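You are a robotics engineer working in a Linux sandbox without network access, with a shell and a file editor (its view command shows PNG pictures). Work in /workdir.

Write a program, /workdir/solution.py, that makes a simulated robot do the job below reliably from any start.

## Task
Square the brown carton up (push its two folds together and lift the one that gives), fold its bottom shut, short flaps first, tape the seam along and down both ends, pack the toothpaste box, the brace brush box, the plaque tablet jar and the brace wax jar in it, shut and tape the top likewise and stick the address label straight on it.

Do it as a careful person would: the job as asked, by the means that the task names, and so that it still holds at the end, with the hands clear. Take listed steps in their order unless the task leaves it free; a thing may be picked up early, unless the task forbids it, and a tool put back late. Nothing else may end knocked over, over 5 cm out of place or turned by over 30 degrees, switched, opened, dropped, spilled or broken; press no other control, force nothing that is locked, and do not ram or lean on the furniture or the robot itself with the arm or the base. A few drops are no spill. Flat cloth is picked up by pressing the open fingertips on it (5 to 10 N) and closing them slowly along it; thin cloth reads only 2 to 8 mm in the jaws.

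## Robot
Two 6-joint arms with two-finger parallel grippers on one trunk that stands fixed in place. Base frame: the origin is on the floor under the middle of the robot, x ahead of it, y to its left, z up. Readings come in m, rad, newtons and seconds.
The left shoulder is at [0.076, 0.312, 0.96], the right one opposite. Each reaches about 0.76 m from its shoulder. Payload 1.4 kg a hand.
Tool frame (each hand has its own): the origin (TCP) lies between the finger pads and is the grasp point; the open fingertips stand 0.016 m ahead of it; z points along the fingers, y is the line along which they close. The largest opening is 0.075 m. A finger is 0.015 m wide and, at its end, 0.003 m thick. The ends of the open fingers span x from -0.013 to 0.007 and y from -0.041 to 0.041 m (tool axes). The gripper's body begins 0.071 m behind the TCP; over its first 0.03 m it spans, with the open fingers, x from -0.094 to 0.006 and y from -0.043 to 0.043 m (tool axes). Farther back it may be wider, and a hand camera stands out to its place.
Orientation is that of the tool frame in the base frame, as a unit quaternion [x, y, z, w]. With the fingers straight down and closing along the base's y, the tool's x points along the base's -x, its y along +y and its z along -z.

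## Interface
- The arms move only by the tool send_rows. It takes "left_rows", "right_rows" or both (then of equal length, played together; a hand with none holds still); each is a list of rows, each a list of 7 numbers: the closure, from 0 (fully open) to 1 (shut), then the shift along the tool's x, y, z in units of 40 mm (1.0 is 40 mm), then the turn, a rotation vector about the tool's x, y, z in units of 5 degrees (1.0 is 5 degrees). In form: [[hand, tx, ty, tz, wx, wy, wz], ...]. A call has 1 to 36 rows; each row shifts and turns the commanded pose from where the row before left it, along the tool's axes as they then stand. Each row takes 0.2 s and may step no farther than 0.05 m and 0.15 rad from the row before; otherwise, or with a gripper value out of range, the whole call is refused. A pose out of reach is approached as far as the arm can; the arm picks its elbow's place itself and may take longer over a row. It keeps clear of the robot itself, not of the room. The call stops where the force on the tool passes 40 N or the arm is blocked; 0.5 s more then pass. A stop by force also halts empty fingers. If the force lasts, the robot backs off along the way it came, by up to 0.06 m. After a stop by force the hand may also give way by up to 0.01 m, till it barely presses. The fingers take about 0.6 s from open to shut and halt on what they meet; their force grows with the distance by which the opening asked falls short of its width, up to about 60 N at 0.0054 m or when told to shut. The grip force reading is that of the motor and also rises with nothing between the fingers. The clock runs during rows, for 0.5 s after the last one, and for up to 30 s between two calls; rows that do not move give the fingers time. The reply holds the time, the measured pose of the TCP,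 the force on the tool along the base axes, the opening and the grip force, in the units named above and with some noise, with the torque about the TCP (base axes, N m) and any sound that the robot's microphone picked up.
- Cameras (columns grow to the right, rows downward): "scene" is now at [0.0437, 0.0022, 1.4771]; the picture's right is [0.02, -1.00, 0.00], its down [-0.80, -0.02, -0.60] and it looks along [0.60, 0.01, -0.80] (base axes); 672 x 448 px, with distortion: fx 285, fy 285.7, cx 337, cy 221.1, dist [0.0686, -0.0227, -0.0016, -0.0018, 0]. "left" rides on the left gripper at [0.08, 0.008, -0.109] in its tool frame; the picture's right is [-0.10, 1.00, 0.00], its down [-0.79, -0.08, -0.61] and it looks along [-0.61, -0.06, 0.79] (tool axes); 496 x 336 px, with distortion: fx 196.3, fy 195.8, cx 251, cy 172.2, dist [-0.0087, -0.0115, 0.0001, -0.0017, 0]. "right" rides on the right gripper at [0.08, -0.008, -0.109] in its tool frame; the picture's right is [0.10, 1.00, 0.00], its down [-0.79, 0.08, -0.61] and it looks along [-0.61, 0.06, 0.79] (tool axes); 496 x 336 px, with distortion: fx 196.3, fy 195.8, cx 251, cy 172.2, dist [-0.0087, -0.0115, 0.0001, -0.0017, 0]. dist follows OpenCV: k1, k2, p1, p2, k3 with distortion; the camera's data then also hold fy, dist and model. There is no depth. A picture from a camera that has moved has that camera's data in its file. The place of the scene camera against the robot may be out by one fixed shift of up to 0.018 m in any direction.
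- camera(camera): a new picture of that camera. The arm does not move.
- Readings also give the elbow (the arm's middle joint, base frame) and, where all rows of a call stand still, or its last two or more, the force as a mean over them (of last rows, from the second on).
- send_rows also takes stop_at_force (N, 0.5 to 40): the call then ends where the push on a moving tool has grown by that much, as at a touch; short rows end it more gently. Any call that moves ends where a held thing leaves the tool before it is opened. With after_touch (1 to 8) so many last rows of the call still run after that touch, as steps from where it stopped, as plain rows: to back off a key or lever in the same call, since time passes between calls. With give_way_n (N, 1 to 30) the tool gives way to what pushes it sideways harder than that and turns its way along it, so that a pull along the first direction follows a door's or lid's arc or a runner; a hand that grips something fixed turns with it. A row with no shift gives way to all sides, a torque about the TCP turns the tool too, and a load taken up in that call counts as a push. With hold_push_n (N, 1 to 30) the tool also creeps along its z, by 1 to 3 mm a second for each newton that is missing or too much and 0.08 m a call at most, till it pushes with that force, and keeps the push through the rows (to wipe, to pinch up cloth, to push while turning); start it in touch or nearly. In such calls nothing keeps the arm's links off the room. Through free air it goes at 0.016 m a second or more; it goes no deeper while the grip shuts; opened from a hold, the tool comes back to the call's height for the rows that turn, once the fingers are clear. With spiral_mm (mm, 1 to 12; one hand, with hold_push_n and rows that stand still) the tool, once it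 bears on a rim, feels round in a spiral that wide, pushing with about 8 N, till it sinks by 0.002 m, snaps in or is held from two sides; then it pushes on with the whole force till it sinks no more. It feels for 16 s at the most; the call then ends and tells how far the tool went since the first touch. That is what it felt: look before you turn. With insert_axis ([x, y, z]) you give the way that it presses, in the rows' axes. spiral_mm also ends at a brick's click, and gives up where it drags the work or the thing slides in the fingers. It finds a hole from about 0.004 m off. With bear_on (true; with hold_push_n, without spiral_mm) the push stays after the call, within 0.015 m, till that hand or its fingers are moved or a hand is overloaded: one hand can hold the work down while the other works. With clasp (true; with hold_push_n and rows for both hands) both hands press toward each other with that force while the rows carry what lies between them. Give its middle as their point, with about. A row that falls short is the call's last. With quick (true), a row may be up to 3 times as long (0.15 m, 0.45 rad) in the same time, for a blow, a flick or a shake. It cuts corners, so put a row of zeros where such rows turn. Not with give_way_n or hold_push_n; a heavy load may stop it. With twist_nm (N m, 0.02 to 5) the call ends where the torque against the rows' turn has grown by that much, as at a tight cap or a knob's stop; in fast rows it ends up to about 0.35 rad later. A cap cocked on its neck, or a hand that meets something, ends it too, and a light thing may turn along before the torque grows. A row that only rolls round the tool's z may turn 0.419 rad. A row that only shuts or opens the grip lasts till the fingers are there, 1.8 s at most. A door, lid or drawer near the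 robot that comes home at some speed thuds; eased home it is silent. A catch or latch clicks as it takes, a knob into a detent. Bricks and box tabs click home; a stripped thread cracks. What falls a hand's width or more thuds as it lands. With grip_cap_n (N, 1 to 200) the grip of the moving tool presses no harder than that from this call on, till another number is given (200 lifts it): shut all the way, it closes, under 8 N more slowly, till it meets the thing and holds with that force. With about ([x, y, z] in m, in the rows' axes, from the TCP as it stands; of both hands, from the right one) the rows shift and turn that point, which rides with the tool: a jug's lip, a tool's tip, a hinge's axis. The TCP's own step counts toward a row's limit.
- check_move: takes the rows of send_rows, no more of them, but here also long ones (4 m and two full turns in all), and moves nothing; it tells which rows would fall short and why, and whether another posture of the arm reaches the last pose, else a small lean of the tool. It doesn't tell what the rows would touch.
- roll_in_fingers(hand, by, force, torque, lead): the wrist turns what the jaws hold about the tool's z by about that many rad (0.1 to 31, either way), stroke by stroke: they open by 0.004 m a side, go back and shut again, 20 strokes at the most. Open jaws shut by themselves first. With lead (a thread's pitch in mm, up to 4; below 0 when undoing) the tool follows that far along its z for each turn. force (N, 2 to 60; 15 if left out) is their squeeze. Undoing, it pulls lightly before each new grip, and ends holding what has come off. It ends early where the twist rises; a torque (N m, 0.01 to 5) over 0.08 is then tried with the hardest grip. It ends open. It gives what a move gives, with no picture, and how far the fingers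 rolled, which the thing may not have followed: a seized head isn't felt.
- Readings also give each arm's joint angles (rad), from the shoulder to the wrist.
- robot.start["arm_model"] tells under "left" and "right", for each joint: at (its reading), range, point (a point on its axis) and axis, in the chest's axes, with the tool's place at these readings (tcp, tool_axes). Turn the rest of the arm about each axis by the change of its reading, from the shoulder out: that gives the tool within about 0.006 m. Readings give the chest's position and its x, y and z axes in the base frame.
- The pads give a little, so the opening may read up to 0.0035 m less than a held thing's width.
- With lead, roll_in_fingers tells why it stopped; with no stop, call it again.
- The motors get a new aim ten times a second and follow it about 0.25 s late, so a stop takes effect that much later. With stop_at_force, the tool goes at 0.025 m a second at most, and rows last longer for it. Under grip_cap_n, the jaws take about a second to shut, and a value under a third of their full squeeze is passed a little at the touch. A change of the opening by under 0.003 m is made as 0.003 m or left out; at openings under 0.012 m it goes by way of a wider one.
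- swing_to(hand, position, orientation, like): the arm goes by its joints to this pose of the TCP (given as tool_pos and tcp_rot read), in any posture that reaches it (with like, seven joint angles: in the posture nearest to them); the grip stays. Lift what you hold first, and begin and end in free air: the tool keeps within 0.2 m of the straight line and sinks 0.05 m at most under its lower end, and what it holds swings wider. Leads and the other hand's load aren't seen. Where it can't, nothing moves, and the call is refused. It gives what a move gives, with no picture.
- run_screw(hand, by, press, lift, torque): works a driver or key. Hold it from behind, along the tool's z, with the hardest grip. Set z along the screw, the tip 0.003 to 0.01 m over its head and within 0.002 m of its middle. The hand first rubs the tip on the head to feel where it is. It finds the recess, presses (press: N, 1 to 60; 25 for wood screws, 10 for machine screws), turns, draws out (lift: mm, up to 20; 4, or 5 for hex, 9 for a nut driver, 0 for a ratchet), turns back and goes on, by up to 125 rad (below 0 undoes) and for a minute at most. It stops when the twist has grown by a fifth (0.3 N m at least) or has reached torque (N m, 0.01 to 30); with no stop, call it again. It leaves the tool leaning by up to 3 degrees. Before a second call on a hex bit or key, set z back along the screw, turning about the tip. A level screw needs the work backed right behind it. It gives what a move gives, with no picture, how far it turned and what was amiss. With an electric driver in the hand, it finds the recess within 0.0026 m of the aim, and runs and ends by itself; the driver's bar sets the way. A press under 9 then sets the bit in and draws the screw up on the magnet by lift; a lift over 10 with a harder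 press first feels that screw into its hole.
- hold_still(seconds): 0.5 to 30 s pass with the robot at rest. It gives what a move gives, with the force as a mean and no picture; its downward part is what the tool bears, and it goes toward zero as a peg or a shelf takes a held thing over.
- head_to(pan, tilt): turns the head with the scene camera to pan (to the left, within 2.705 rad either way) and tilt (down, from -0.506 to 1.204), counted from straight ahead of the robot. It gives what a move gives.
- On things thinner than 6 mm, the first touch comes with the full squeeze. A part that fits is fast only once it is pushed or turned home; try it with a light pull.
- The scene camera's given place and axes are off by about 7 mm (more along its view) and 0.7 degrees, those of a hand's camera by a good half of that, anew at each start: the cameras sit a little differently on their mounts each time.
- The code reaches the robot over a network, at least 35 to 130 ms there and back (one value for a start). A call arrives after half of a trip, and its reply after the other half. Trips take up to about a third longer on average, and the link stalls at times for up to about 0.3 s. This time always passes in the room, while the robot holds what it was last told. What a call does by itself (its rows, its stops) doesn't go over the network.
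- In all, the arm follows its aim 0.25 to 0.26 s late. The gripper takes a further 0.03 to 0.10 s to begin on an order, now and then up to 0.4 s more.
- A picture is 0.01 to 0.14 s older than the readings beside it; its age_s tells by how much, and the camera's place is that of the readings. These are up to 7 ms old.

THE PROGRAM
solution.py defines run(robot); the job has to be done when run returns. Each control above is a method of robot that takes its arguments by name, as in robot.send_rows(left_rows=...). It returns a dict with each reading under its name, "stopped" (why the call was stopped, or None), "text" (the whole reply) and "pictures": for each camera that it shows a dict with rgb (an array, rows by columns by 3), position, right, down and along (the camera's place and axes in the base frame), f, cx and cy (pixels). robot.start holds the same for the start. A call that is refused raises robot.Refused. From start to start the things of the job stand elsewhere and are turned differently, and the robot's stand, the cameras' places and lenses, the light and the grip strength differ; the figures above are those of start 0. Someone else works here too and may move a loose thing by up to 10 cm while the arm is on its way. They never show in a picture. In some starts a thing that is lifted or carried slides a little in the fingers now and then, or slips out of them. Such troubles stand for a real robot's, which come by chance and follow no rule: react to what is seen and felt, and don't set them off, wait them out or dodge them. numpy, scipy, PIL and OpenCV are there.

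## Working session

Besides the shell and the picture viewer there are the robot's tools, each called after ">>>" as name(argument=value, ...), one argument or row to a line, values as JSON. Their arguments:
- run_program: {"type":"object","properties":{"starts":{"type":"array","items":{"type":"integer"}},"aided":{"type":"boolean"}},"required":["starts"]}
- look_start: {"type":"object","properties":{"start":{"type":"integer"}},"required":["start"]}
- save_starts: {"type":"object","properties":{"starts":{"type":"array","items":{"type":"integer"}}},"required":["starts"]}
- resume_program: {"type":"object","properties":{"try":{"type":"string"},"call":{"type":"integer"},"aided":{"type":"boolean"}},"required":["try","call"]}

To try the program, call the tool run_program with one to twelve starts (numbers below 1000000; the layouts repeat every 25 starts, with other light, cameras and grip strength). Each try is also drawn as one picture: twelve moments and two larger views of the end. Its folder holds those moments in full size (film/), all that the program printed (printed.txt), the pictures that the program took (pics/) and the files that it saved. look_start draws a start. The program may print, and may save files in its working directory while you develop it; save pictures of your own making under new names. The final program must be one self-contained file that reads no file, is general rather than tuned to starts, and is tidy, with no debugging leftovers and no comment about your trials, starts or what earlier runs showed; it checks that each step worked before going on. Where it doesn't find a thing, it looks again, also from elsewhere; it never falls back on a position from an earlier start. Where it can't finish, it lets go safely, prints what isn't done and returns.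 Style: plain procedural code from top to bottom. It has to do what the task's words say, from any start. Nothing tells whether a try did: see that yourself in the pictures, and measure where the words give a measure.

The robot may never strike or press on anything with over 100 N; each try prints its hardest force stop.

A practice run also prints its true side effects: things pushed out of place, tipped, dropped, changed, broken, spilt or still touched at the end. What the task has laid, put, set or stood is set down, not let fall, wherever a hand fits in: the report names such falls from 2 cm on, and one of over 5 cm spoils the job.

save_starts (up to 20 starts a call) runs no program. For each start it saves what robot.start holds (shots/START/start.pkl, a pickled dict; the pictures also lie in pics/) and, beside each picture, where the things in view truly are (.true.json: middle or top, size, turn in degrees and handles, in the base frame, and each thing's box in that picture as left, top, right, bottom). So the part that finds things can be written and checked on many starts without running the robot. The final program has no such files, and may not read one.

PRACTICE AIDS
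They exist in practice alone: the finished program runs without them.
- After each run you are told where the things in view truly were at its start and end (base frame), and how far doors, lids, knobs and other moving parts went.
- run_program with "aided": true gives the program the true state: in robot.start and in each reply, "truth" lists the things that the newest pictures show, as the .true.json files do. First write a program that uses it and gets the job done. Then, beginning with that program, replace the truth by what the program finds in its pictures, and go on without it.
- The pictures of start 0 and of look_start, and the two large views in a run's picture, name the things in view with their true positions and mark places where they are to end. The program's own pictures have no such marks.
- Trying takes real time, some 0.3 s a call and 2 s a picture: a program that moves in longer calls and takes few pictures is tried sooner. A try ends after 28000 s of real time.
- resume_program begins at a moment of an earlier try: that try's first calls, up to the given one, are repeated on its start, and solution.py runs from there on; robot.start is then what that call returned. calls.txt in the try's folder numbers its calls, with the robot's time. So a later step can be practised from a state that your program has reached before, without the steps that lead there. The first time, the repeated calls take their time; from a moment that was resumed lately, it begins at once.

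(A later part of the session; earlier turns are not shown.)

>>> run_program(
  starts=[1548,1712,1809,1916,2020,2117,2204,2324],
)

```text
start 1548: the program ran to its end; ended at 576 s after 254 calls; force stops 0; side effects: none; picture: runs/123_start1548/film.png
truly, at the start (base frame, m): toothpaste box middle [0.608, 0.29, 0.759], turned -90.0 degrees; brown carton inside top [0.466, 0.065, 0.813], turned -93.0 degrees; brace brush box middle [0.525, 0.29, 0.755], turned -90.0 degrees; plaque tablet jar middle [0.43, 0.33, 0.764], turned -90.0 degrees; brace wax jar middle [0.43, 0.252, 0.76], turned -90.0 degrees; address label middle [0.469, -0.433, 0.815], turned -95.0 degrees; brown carton back bottom flap middle [0.418, -0.073, 0.751], turned to 0.0 degrees (shut 90.0, open 0.0); brown carton front bottom flap middle [0.424, 0.066, 0.742], turned to 0.0 degrees (shut 90.0, open 0.0); brown carton left bottom flap middle [0.429, 0.096, 0.748], turned to 0.0 degrees (shut 90.0, open 0.0); brown carton back wall middle [0.504, -0.077, 0.751], turned to 178.0 degrees (shut 90.0, open 0.0); folded teal t-shirt middle [0.494, 0.532, 0.792], turned -90.0 degrees; folded teal t-shirt middle [0.495, 0.533, 0.771], turned -89.0 degrees; folded teal t-shirt middle [0.499, 0.526, 0.75], turned -91.0 degrees; brown carton left wall middle [0.512, 0.093, 0.748], turned to 2.0 degrees (shut 90.0, open 0.0); brown carton back top flap middle [0.59, -0.081, 0.751], turned to 0.0 degrees (shut 90.0, open 0.0); red tape gun middle [0.528, -0.262, 0.769], turned 4.0 degrees
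truly, at the end (base frame, m): brown carton middle [0.395, 0.05, 0.861], turned -63.0 degrees; toothpaste box middle [0.608, 0.29, 0.759], turned -90.0 degrees; brown carton inside top [0.459, 0.083, 0.906], turned -63.0 degrees; brace brush box middle [0.525, 0.29, 0.755], turned -90.0 degrees; plaque tablet jar middle [0.43, 0.33, 0.764], turned -90.0 degrees; brace wax jar middle [0.43, 0.252, 0.76], turned -90.0 degrees; address label middle [0.469, -0.433, 0.815], turned -95.0 degrees; label feeder middle [0.501, -0.436, 0.777], turned -95.0 degrees; folded teal t-shirt middle [0.494, 0.532, 0.792], turned -90.0 degrees; folded teal t-shirt middle [0.495, 0.533, 0.771], turned -89.0 degrees; brown carton left wall middle [0.414, 0.171, 0.861], turned to 87.2 degrees (shut 90.0, open 0.0); folded teal t-shirt middle [0.499, 0.526, 0.75], turned -91.0 degrees; brown carton left bottom flap middle [0.428, 0.138, 0.908], turned to 90.3 degrees (shut 90.0, open 0.0); brown carton left top flap middle [0.414, 0.171, 0.779], turned to -0.0 degrees (shut 90.0, open 0.0); white goods tray middle [0.51, 0.29, 0.745], turned -90.0 degrees; brown carton front bottom flap middle [0.42, 0.063, 0.934], turned to 53.2 degrees (shut 90.0, open 0.0)
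truly, parts that move: brown carton back bottom flap turns from 90 (shut) to 0 (open) degrees: 0 at the start, -18.5 to 90.4 on the way, 53.2 at the end; brown carton front bottom flap turns from 90 (shut) to 0 (open) degrees: 0 at the start, -0.5 to 90.3 on the way, 53.2 at the end; brown carton left bottom flap turns from 90 (shut) to 0 (open) degrees: 0 at the start, 0 to 164.8 on the way, 90.3 at the end; brown carton back wall turns from 90 (shut) to 0 (open) degrees: 178 at the start, 45 to 178 on the way, 92.8 at the end; brown carton left wall turns from 90 (shut) to 0 (open) degrees: 2 at the start, 2 to 135 on the way, 87.2 at the end; brown carton back top flap turns from 90 (shut) to 0 (open) degrees: 0 at the start, -0.6 to 2.9 on the way, 1.6 at the end; brown carton left top flap turns from 90 (shut) to 0 (open) degrees: 0 at the start, 0 to 0 on the way, -0 at the end; brown carton front top flap turns from 90 (shut) to 0 (open) degrees: 0 at the start, -2.3 to 5 on the way, 0.2 at the end
Stopped because the tape gun lies out of reach. Not done: shutting and taping its bottom, packing it, shutting and taping its top, labelling it.

start 1712: the program ran to its end; ended at 1454 s after 607 calls; force stops 0; side effects: none; picture: runs/123_start1712/film.png
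truly, at the start (base frame, m): brown carton middle [0.408, -0.007, 0.742], turned -94.0 degrees; toothpaste box middle [0.558, 0.24, 0.759], turned -90.0 degrees; brown carton inside top [0.364, -0.003, 0.813], turned -94.0 degrees; brace brush box middle [0.475, 0.24, 0.755], turned -90.0 degrees; plaque tablet jar middle [0.38, 0.28, 0.764], turned -90.0 degrees; brace wax jar middle [0.38, 0.202, 0.76], turned -90.0 degrees; address label middle [0.408, -0.468, 0.815], turned -92.0 degrees; brown carton back bottom flap middle [0.312, -0.14, 0.751], turned to 0.0 degrees (shut 90.0, open 0.0); brown carton back wall middle [0.398, -0.146, 0.751], turned to 178.0 degrees (shut 90.0, open 0.0); brown carton front bottom flap middle [0.322, -0.001, 0.742], turned to 0.0 degrees (shut 90.0, open 0.0); brown carton left bottom flap middle [0.328, 0.029, 0.748], turned to 0.0 degrees (shut 90.0, open 0.0); brown carton left wall middle [0.41, 0.024, 0.748], turned to 2.0 degrees (shut 90.0, open 0.0); folded teal t-shirt middle [0.444, 0.482, 0.792], turned -90.0 degrees; brown carton back top flap middle [0.485, -0.152, 0.751], turned to 0.0 degrees (shut 90.0, open 0.0); folded teal t-shirt middle [0.445, 0.483, 0.771], turned -89.0 degrees; brown carton front top flap middle [0.494, -0.012, 0.742], turned to 0.0 degrees (shut 90.0, open 0.0)
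truly, at the end (base frame, m): brown carton middle [0.486, 0.049, 0.792], turned -47.0 degrees; brown carton inside top [0.434, 0.0, 0.748], turned -47.0 degrees; address label middle [0.415, -0.022, 0.845], turned 43.0 degrees; folded teal t-shirt middle [0.444, 0.482, 0.792], turned -90.0 degrees; folded teal t-shirt middle [0.445, 0.483, 0.771], turned -89.0 degrees; label feeder middle [0.44, -0.469, 0.777], turned -92.0 degrees; folded teal t-shirt middle [0.449, 0.476, 0.75], turned -91.0 degrees; red tape gun middle [0.469, -0.32, 0.769], turned -1.0 degrees; white goods tray middle [0.46, 0.24, 0.745], turned -90.0 degrees
truly, parts that move: brown carton back bottom flap turns from 90 (shut) to 0 (open) degrees: 0 at the start, -20.1 to 90.4 on the way, 90.2 at the end; brown carton back wall turns from 90 (shut) to 0 (open) degrees: 178 at the start, 45 to 178 on the way, 92.8 at the end; brown carton front bottom flap turns from 90 (shut) to 0 (open) degrees: 0 at the start, -0.9 to 90.4 on the way, 90.1 at the end; brown carton left bottom flap turns from 90 (shut) to 0 (open) degrees: 0 at the start, 0 to 164.6 on the way, 89.8 at the end; brown carton left wall turns from 90 (shut) to 0 (open) degrees: 2 at the start, 2 to 135 on the way, 87.2 at the end; brown carton back top flap turns from 90 (shut) to 0 (open) degrees: 0 at the start, -0.6 to 90.3 on the way, 90.2 at the end; brown carton front top flap turns from 90 (shut) to 0 (open) degrees: 0 at the start, -15.2 to 90.3 on the way, 90.3 at the end; brown carton left top flap turns from 90 (shut) to 0 (open) degrees: 0 at the start, 0 to 163.6 on the way, 90.5 at the end
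The carton is packed, taped and labelled.

start 1809: the program ran to its end; ended at 1262 s after 535 calls; force stops 1, the hardest at 40 N; side effects: none; picture: runs/123_start1809/film.png
truly, at the start (base frame, m): brown carton middle [0.381, -0.007, 0.742], turned -86.0 degrees; toothpaste box middle [0.508, 0.24, 0.759], turned -90.0 degrees; brown carton inside top [0.337, -0.01, 0.813], turned -86.0 degrees; brace brush box middle [0.425, 0.24, 0.755], turned -90.0 degrees; plaque tablet jar middle [0.33, 0.28, 0.764], turned -90.0 degrees; brace wax jar middle [0.33, 0.202, 0.76], turned -90.0 degrees; address label middle [0.422, -0.474, 0.815], turned -89.0 degrees; brown carton back bottom flap middle [0.304, -0.152, 0.751], turned to 0.0 degrees (shut 90.0, open 0.0); brown carton back wall middle [0.39, -0.146, 0.751], turned to 178.0 degrees (shut 90.0, open 0.0); white goods tray middle [0.41, 0.24, 0.745], turned -90.0 degrees; brown carton front bottom flap middle [0.295, -0.012, 0.742], turned to 0.0 degrees (shut 90.0, open 0.0); brown carton left bottom flap middle [0.297, 0.018, 0.748], turned to 0.0 degrees (shut 90.0, open 0.0); brown carton left wall middle [0.379, 0.023, 0.748], turned to 2.0 degrees (shut 90.0, open 0.0); brown carton back top flap middle [0.476, -0.141, 0.751], turned to 0.0 degrees (shut 90.0, open 0.0); brown carton front top flap middle [0.467, -0.001, 0.742], turned to 0.0 degrees (shut 90.0, open 0.0); brown carton left top flap middle [0.462, 0.028, 0.748], turned to 0.0 degrees (shut 90.0, open 0.0)
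truly, at the end (base frame, m): brown carton middle [0.497, 0.058, 0.792], turned -35.0 degrees; brown carton inside top [0.456, 0.0, 0.748], turned -35.0 degrees; address label middle [0.434, -0.024, 0.845], turned 55.0 degrees; folded teal t-shirt middle [0.394, 0.482, 0.792], turned -90.0 degrees; folded teal t-shirt middle [0.395, 0.483, 0.771], turned -89.0 degrees; folded teal t-shirt middle [0.399, 0.476, 0.75], turned -91.0 degrees; label feeder middle [0.454, -0.473, 0.777], turned -89.0 degrees; red tape gun middle [0.406, -0.309, 0.769], turned 8.0 degrees; white goods tray middle [0.41, 0.24, 0.745], turned -90.0 degrees
truly, parts that move: brown carton back bottom flap turns from 90 (shut) to 0 (open) degrees: 0 at the start, -20.8 to 90.4 on the way, 90.2 at the end; brown carton back wall turns from 90 (shut) to 0 (open) degrees: 178 at the start, 45 to 178 on the way, 92.8 at the end; brown carton front bottom flap turns from 90 (shut) to 0 (open) degrees: 0 at the start, -1.5 to 90.4 on the way, 90.1 at the end; brown carton left bottom flap turns from 90 (shut) to 0 (open) degrees: 0 at the start, 0 to 165.4 on the way, 89.8 at the end; brown carton left wall turns from 90 (shut) to 0 (open) degrees: 2 at the start, 2 to 135 on the way, 87.2 at the end; brown carton back top flap turns from 90 (shut) to 0 (open) degrees: 0 at the start, -1.3 to 90.4 on the way, 90.2 at the end; brown carton front top flap turns from 90 (shut) to 0 (open) degrees: 0 at the start, -15.7 to 90.3 on the way, 90 at the end; brown carton left top flap turns from 90 (shut) to 0 (open) degrees: 0 at the start, 0 to 164.4 on the way, 90.5 at the end
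The carton is packed, taped and labelled.

start 1916: the program ran to its end; ended at 1318 s after 546 calls; force stops 0; side effects: none; picture: runs/123_start1916/film.png
truly, at the start (base frame, m): toothpaste box middle [0.508, 0.24, 0.759], turned -90.0 degrees; brown carton inside top [0.37, 0.02, 0.813], turned -90.0 degrees; brace brush box middle [0.425, 0.24, 0.755], turned -90.0 degrees; plaque tablet jar middle [0.33, 0.28, 0.764], turned -90.0 degrees; brace wax jar middle [0.33, 0.202, 0.76], turned -90.0 degrees; address label middle [0.359, -0.48, 0.815], turned -90.0 degrees; brown carton back bottom flap middle [0.329, -0.12, 0.751], turned to 0.0 degrees (shut 90.0, open 0.0); brown carton front bottom flap middle [0.329, 0.02, 0.742], turned to 0.0 degrees (shut 90.0, open 0.0); brown carton left bottom flap middle [0.333, 0.05, 0.748], turned to 0.0 degrees (shut 90.0, open 0.0); white goods tray middle [0.41, 0.24, 0.745], turned -90.0 degrees; brown carton back wall middle [0.415, -0.12, 0.751], turned to 178.0 degrees (shut 90.0, open 0.0); brown carton left wall middle [0.415, 0.05, 0.748], turned to 2.0 degrees (shut 90.0, open 0.0); brown carton left top flap middle [0.497, 0.05, 0.748], turned to 0.0 degrees (shut 90.0, open 0.0); brown carton back top flap middle [0.501, -0.12, 0.751], turned to 0.0 degrees (shut 90.0, open 0.0); brown carton front top flap middle [0.501, 0.02, 0.742], turned to 0.0 degrees (shut 90.0, open 0.0); folded teal t-shirt middle [0.394, 0.482, 0.792], turned -90.0 degrees
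truly, at the end (base frame, m): brown carton middle [0.493, 0.048, 0.792], turned -36.0 degrees; brown carton inside top [0.451, -0.01, 0.748], turned -36.0 degrees; address label middle [0.44, -0.039, 0.845], turned 53.0 degrees; folded teal t-shirt middle [0.394, 0.482, 0.792], turned -90.0 degrees; folded teal t-shirt middle [0.395, 0.483, 0.771], turned -89.0 degrees; label feeder middle [0.391, -0.48, 0.777], turned -90.0 degrees; folded teal t-shirt middle [0.399, 0.476, 0.75], turned -91.0 degrees; red tape gun middle [0.43, -0.331, 0.769], turned 0.0 degrees; white goods tray middle [0.41, 0.24, 0.745], turned -90.0 degrees
truly, parts that move: brown carton back bottom flap turns from 90 (shut) to 0 (open) degrees: 0 at the start, -21.6 to 90.4 on the way, 90.1 at the end; brown carton front bottom flap turns from 90 (shut) to 0 (open) degrees: 0 at the start, -0.3 to 90.4 on the way, 90 at the end; brown carton left bottom flap turns from 90 (shut) to 0 (open) degrees: 0 at the start, 0 to 164.3 on the way, 89.8 at the end; brown carton back wall turns from 90 (shut) to 0 (open) degrees: 178 at the start, 45 to 178 on the way, 92.8 at the end; brown carton left wall turns from 90 (shut) to 0 (open) degrees: 2 at the start, 2 to 135 on the way, 87.2 at the end; brown carton left top flap turns from 90 (shut) to 0 (open) degrees: 0 at the start, 0 to 164.3 on the way, 90.3 at the end; brown carton back top flap turns from 90 (shut) to 0 (open) degrees: 0 at the start, -0.7 to 90.3 on the way, 90.2 at the end; brown carton front top flap turns from 90 (shut) to 0 (open) degrees: 0 at the start, -16.8 to 90.4 on the way, 90.3 at the end
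The carton is packed, taped and labelled.

start 2020: the program ran to its end; ended at 1318 s after 542 calls; force stops 0; side effects: none; picture: runs/123_start2020/film.png
truly, at the start (base frame, m): brown carton middle [0.471, -0.055, 0.742], turned -92.0 degrees; toothpaste box middle [0.608, 0.19, 0.759], turned -90.0 degrees; brown carton inside top [0.427, -0.053, 0.813], turned -92.0 degrees; brace brush box middle [0.525, 0.19, 0.755], turned -90.0 degrees; plaque tablet jar middle [0.43, 0.23, 0.764], turned -90.0 degrees; brace wax jar middle [0.43, 0.152, 0.76], turned -90.0 degrees; address label middle [0.419, -0.537, 0.815], turned -83.0 degrees; brown carton back bottom flap middle [0.38, -0.191, 0.751], turned to 0.0 degrees (shut 90.0, open 0.0); brown carton back wall middle [0.466, -0.194, 0.751], turned to 178.0 degrees (shut 90.0, open 0.0); brown carton front bottom flap middle [0.385, -0.052, 0.742], turned to 0.0 degrees (shut 90.0, open 0.0); brown carton left bottom flap middle [0.39, -0.022, 0.748], turned to 0.0 degrees (shut 90.0, open 0.0); folded teal t-shirt middle [0.494, 0.432, 0.792], turned -90.0 degrees; folded teal t-shirt middle [0.495, 0.433, 0.771], turned -89.0 degrees; brown carton back top flap middle [0.553, -0.198, 0.751], turned to 0.0 degrees (shut 90.0, open 0.0); brown carton left wall middle [0.472, -0.025, 0.748], turned to 2.0 degrees (shut 90.0, open 0.0); folded teal t-shirt middle [0.499, 0.426, 0.75], turned -91.0 degrees
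truly, at the end (base frame, m): brown carton middle [0.515, 0.0, 0.792], turned -38.0 degrees; address label middle [0.453, -0.081, 0.845], turned 52.0 degrees; folded teal t-shirt middle [0.494, 0.432, 0.792], turned -90.0 degrees; label feeder middle [0.451, -0.533, 0.777], turned -83.0 degrees; folded teal t-shirt middle [0.495, 0.433, 0.771], turned -89.0 degrees; folded teal t-shirt middle [0.499, 0.426, 0.75], turned -91.0 degrees; red tape gun middle [0.498, -0.359, 0.769], turned 8.0 degrees; brown carton back wall middle [0.432, -0.117, 0.792], turned to 92.8 degrees (shut 90.0, open 0.0); white goods tray middle [0.51, 0.19, 0.745], turned -90.0 degrees; brown carton back top flap middle [0.454, -0.089, 0.843], turned to 90.3 degrees (shut 90.0, open 0.0)
truly, parts that move: brown carton back bottom flap turns from 90 (shut) to 0 (open) degrees: 0 at the start, -20.4 to 90.4 on the way, 90.2 at the end; brown carton back wall turns from 90 (shut) to 0 (open) degrees: 178 at the start, 45 to 178 on the way, 92.8 at the end; brown carton front bottom flap turns from 90 (shut) to 0 (open) degrees: 0 at the start, -1 to 90.4 on the way, 90.1 at the end; brown carton left bottom flap turns from 90 (shut) to 0 (open) degrees: 0 at the start, 0 to 164 on the way, 89.8 at the end; brown carton back top flap turns from 90 (shut) to 0 (open) degrees: 0 at the start, -0.6 to 90.4 on the way, 90.3 at the end; brown carton left wall turns from 90 (shut) to 0 (open) degrees: 2 at the start, 2 to 135 on the way, 87.2 at the end; brown carton left top flap turns from 90 (shut) to 0 (open) degrees: 0 at the start, 0 to 163.6 on the way, 90.3 at the end; brown carton front top flap turns from 90 (shut) to 0 (open) degrees: 0 at the start, -14.4 to 90.3 on the way, 90.3 at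 the end
The carton is packed, taped and labelled.

start 2117: the program ran to its end; ended at 1549 s after 638 calls; force stops 0; side effects: none; picture: runs/123_start2117/film.png
truly, at the start (base frame, m): brown carton middle [0.441, -0.041, 0.742], turned -80.0 degrees; toothpaste box middle [0.558, 0.19, 0.759], turned -90.0 degrees; brown carton inside top [0.397, -0.048, 0.813], turned -80.0 degrees; brace brush box middle [0.475, 0.19, 0.755], turned -90.0 degrees; plaque tablet jar middle [0.38, 0.23, 0.764], turned -90.0 degrees; brace wax jar middle [0.38, 0.152, 0.76], turned -90.0 degrees; address label middle [0.396, -0.533, 0.815], turned -81.0 degrees; folded teal t-shirt middle [0.444, 0.432, 0.792], turned -90.0 degrees; brown carton left bottom flap middle [0.354, -0.025, 0.748], turned to 0.0 degrees (shut 90.0, open 0.0); brown carton front bottom flap middle [0.356, -0.055, 0.742], turned to 0.0 degrees (shut 90.0, open 0.0); folded teal t-shirt middle [0.445, 0.433, 0.771], turned -89.0 degrees; brown carton back bottom flap middle [0.379, -0.193, 0.751], turned to 0.0 degrees (shut 90.0, open 0.0); folded teal t-shirt middle [0.449, 0.426, 0.75], turned -91.0 degrees; brown carton left wall middle [0.436, -0.011, 0.748], turned to 2.0 degrees (shut 90.0, open 0.0); brown carton back wall middle [0.464, -0.179, 0.751], turned to 178.0 degrees (shut 90.0, open 0.0); brown carton left top flap middle [0.517, 0.003, 0.748], turned to 0.0 degrees (shut 90.0, open 0.0)
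truly, at the end (base frame, m): brown carton middle [0.497, -0.004, 0.792], turned -37.0 degrees; address label middle [0.439, -0.088, 0.845], turned 53.0 degrees; folded teal t-shirt middle [0.444, 0.432, 0.792], turned -90.0 degrees; label feeder middle [0.428, -0.528, 0.777], turned -81.0 degrees; folded teal t-shirt middle [0.445, 0.433, 0.771], turned -89.0 degrees; folded teal t-shirt middle [0.449, 0.426, 0.75], turned -91.0 degrees; red tape gun middle [0.472, -0.37, 0.769], turned -1.0 degrees; brown carton back wall middle [0.416, -0.122, 0.792], turned to 92.8 degrees (shut 90.0, open 0.0); white goods tray middle [0.46, 0.19, 0.745], turned -90.0 degrees; brown carton back top flap middle [0.437, -0.093, 0.843], turned to 90.3 degrees (shut 90.0, open 0.0)
truly, parts that move: brown carton left bottom flap turns from 90 (shut) to 0 (open) degrees: 0 at the start, 0 to 164.7 on the way, 89.8 at the end; brown carton front bottom flap turns from 90 (shut) to 0 (open) degrees: 0 at the start, -1.5 to 90.4 on the way, 90.1 at the end; brown carton back bottom flap turns from 90 (shut) to 0 (open) degrees: 0 at the start, -21.5 to 90.4 on the way, 90.2 at the end; brown carton left wall turns from 90 (shut) to 0 (open) degrees: 2 at the start, 2 to 135 on the way, 87.2 at the end; brown carton back wall turns from 90 (shut) to 0 (open) degrees: 178 at the start, 45 to 178 on the way, 92.8 at the end; brown carton left top flap turns from 90 (shut) to 0 (open) degrees: 0 at the start, 0 to 163.5 on the way, 90 at the end; brown carton front top flap turns from 90 (shut) to 0 (open) degrees: 0 at the start, -10.4 to 90.4 on the way, 90.3 at the end; brown carton back top flap turns from 90 (shut) to 0 (open) degrees: 0 at the start, -1.2 to 90.3 on the way, 90.3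 at the end
The carton is packed, taped and labelled.

start 2204: the program ran to its end; ended at 1291 s after 542 calls; force stops 0; side effects: none; picture: runs/123_start2204/film.png
truly, at the start (base frame, m): toothpaste box middle [0.658, 0.34, 0.759], turned -90.0 degrees; brown carton inside top [0.484, 0.11, 0.813], turned -84.0 degrees; brace brush box middle [0.575, 0.34, 0.755], turned -90.0 degrees; plaque tablet jar middle [0.48, 0.38, 0.764], turned -90.0 degrees; brace wax jar middle [0.48, 0.302, 0.76], turned -90.0 degrees; address label middle [0.514, -0.378, 0.815], turned -86.0 degrees; brown carton back bottom flap middle [0.457, -0.033, 0.751], turned to 0.0 degrees (shut 90.0, open 0.0); brown carton left bottom flap middle [0.444, 0.136, 0.748], turned to 0.0 degrees (shut 90.0, open 0.0); brown carton front bottom flap middle [0.443, 0.106, 0.742], turned to 0.0 degrees (shut 90.0, open 0.0); brown carton back wall middle [0.543, -0.025, 0.751], turned to 178.0 degrees (shut 90.0, open 0.0); brown carton left wall middle [0.526, 0.144, 0.748], turned to 2.0 degrees (shut 90.0, open 0.0); white goods tray middle [0.56, 0.34, 0.745], turned -90.0 degrees; red tape gun middle [0.573, -0.198, 0.769], turned -5.0 degrees; brown carton left top flap middle [0.608, 0.153, 0.748], turned to 0.0 degrees (shut 90.0, open 0.0); brown carton back top flap middle [0.629, -0.016, 0.751], turned to 0.0 degrees (shut 90.0, open 0.0)
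truly, at the end (base frame, m): brown carton middle [0.507, 0.072, 0.792], turned -36.0 degrees; brown carton inside top [0.465, 0.014, 0.748], turned -36.0 degrees; address label middle [0.451, -0.009, 0.845], turned 54.0 degrees; folded teal t-shirt middle [0.544, 0.582, 0.792], turned -90.0 degrees; label feeder middle [0.546, -0.376, 0.777], turned -86.0 degrees; folded teal t-shirt middle [0.545, 0.583, 0.771], turned -89.0 degrees; folded teal t-shirt middle [0.549, 0.576, 0.75], turned -91.0 degrees; white goods tray middle [0.56, 0.34, 0.745], turned -90.0 degrees
truly, parts that move: brown carton back bottom flap turns from 90 (shut) to 0 (open) degrees: 0 at the start, -18.6 to 90.3 on the way, 90.2 at the end; brown carton left bottom flap turns from 90 (shut) to 0 (open) degrees: 0 at the start, 0 to 164.3 on the way, 89.8 at the end; brown carton front bottom flap turns from 90 (shut) to 0 (open) degrees: 0 at the start, -1.5 to 90.4 on the way, 90 at the end; brown carton back wall turns from 90 (shut) to 0 (open) degrees: 178 at the start, 45 to 178 on the way, 92.8 at the end; brown carton left wall turns from 90 (shut) to 0 (open) degrees: 2 at the start, 2 to 135 on the way, 87.2 at the end; brown carton left top flap turns from 90 (shut) to 0 (open) degrees: 0 at the start, 0 to 164.7 on the way, 90 at the end; brown carton back top flap turns from 90 (shut) to 0 (open) degrees: 0 at the start, -0.1 to 90.3 on the way, 90.3 at the end; brown carton front top flap turns from 90 (shut) to 0 (open) degrees: 0 at the start, -13.6 to 90.3 on the way, 90.3 at the end
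The carton is packed, taped and labelled.

start 2324: the program ran to its end; ended at 1319 s after 548 calls; force stops 0; side effects: none; picture: runs/123_start2324/film.png
truly, at the start (base frame, m): brown carton middle [0.412, -0.005, 0.742], turned -85.0 degrees; toothpaste box middle [0.558, 0.24, 0.759], turned -90.0 degrees; brown carton inside top [0.367, -0.008, 0.813], turned -85.0 degrees; brace brush box middle [0.475, 0.24, 0.755], turned -90.0 degrees; plaque tablet jar middle [0.38, 0.28, 0.764], turned -90.0 degrees; brace wax jar middle [0.38, 0.202, 0.76], turned -90.0 degrees; address label middle [0.418, -0.49, 0.815], turned -83.0 degrees; brown carton back bottom flap middle [0.337, -0.151, 0.751], turned to 0.0 degrees (shut 90.0, open 0.0); brown carton back wall middle [0.423, -0.144, 0.751], turned to 178.0 degrees (shut 90.0, open 0.0); brown carton front bottom flap middle [0.326, -0.011, 0.742], turned to 0.0 degrees (shut 90.0, open 0.0); brown carton left bottom flap middle [0.327, 0.019, 0.748], turned to 0.0 degrees (shut 90.0, open 0.0); brown carton left wall middle [0.41, 0.025, 0.748], turned to 2.0 degrees (shut 90.0, open 0.0); brown carton back top flap middle [0.509, -0.137, 0.751], turned to 0.0 degrees (shut 90.0, open 0.0); folded teal t-shirt middle [0.444, 0.482, 0.792], turned -90.0 degrees; brown carton front top flap middle [0.498, 0.002, 0.742], turned to 0.0 degrees (shut 90.0, open 0.0); folded teal t-shirt middle [0.445, 0.483, 0.771], turned -89.0 degrees
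truly, at the end (base frame, m): brown carton middle [0.504, 0.045, 0.792], turned -36.0 degrees; brown carton inside top [0.462, -0.013, 0.748], turned -36.0 degrees; address label middle [0.448, -0.04, 0.845], turned 55.0 degrees; folded teal t-shirt middle [0.444, 0.482, 0.792], turned -90.0 degrees; folded teal t-shirt middle [0.445, 0.483, 0.771], turned -89.0 degrees; label feeder middle [0.45, -0.486, 0.777], turned -83.0 degrees; folded teal t-shirt middle [0.449, 0.476, 0.75], turned -91.0 degrees; red tape gun middle [0.476, -0.319, 0.769], turned -6.0 degrees; white goods tray middle [0.46, 0.24, 0.745], turned -90.0 degrees
truly, parts that move: brown carton back bottom flap turns from 90 (shut) to 0 (open) degrees: 0 at the start, -21.9 to 90.4 on the way, 90.2 at the end; brown carton back wall turns from 90 (shut) to 0 (open) degrees: 178 at the start, 45 to 178 on the way, 92.8 at the end; brown carton front bottom flap turns from 90 (shut) to 0 (open) degrees: 0 at the start, -0.2 to 90.4 on the way, 90 at the end; brown carton left bottom flap turns from 90 (shut) to 0 (open) degrees: 0 at the start, 0 to 165.2 on the way, 89.8 at the end; brown carton left wall turns from 90 (shut) to 0 (open) degrees: 2 at the start, 2 to 135 on the way, 87.2 at the end; brown carton back top flap turns from 90 (shut) to 0 (open) degrees: 0 at the start, -0.4 to 90.3 on the way, 90.1 at the end; brown carton front top flap turns from 90 (shut) to 0 (open) degrees: 0 at the start, -16.2 to 90.4 on the way, 90.3 at the end; brown carton left top flap turns from 90 (shut) to 0 (open) degrees: 0 at the start, 0 to 164.6 on the way, 90.8 at the end
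The carton is packed, taped and labelled.
```

```bash
cd /workdir && cat > tmp/q.sh <<'E'
for d in runs/$1_start*; do echo "== $d $(grep -h '  tail\|  seam' $d/log.txt | sed 's/.*\] *//; s/tail //; s/True/T/; s/eft\|ight//' | tr '\n' ' ')"; grep -h "MISHAP\|!!\|GAVE\|FAILED" $d/log.txt | grep -v "heard: rip\|heard: snap\|row [45] (left hand): the held" | cut -c1-170 | head -${2:-10}; done
E
bash tmp/q.sh 123
```

```text
== runs/123_start1548 
[212] !! stopped in row 27 (right hand): the held thing left the tool; the commanded pose is now the measured one stopped in row 27 (right hand): the held thing left the 
[212] MISHAP a move was cut short (stopped in row 27 (right hand): the held thing left the tool; the commanded pose is now the measured one) tape:1573 <genexpr>:1573 tape
[238] MISHAP the tape gun lies out of reach tape:1566 park_gun:1052 topple_gun:974 easiest:958
[246] MISHAP the tape gun lies out of reach tape:1566 park_gun:1052 topple_gun:974 easiest:958
[254] MISHAP the tape gun lies out of reach tape:1566 park_gun:1052 topple_gun:974 easiest:958
[254] GAVE UP the tape gun lies out of reach
== runs/123_start1712 l T 1.0 r T 0.0 seam 1.0 l T 1.0 r T 1.0 seam 1.0 
[164] !! stopped in row 6 (right hand): the held thing left the tool; the commanded pose is now the measured one stopped in row 6 (right hand): the held thing left the to
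[164] MISHAP a move was cut short (stopped in row 6 (right hand): the held thing left the tool; the commanded pose is now the measured one) park_gun:1046 move_gun:919
[485] !! stopped in row 23 (right hand): the held thing left the tool; the commanded pose is now the measured one heard: thud / stopped in row 23 (right hand): the held t
[487] MISHAP after the strip
== runs/123_start1809 l T 1.0 r T 0.9 seam 1.0 l T 1.0 r T 0.0 seam 1.0 
[482] !! stopped in row 1 (right hand): the force on the tool passed its limit at 40 N (the readings are from after the stop); the commanded pose is now the measured one 
[484] MISHAP after the strip
== runs/123_start1916 l T 1.0 r T 0.0 seam 1.0 l T 1.0 r T 0.0 seam 1.0 
== runs/123_start2020 l T 1.0 r T 0.76 seam 1.0 l T 1.0 r T 1.0 seam 1.0 
[10] MISHAP the carton was not to be seen from the hand calibrate:687
== runs/123_start2117 l T 1.0 r T 0.05 seam 1.0 l T 1.0 r T 1.0 seam 1.0 
[179] !! stopped in row 6 (right hand): the held thing left the tool; the commanded pose is now the measured one stopped in row 6 (right hand): the held thing left the to
[179] MISHAP a move was cut short (stopped in row 6 (right hand): the held thing left the tool; the commanded pose is now the measured one) tape:1571 shut_long_flaps:1480
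[268] !! stopped in row 4 (right hand): the held thing left the tool; the commanded pose is now the measured one stopped in row 4 (right hand): the held thing left the to
[268] MISHAP a move was cut short (stopped in row 4 (right hand): the held thing left the tool; the commanded pose is now the measured one) park_gun:1046 move_gun:921 lif
== runs/123_start2204 l T 1.0 r T 0.67 seam 1.0 l T 1.0 r T 1.0 seam 1.0 
== runs/123_start2324 l T 1.0 r T 1.0 seam 1.0 l T 1.0 r T 1.0 seam 1.0 
```

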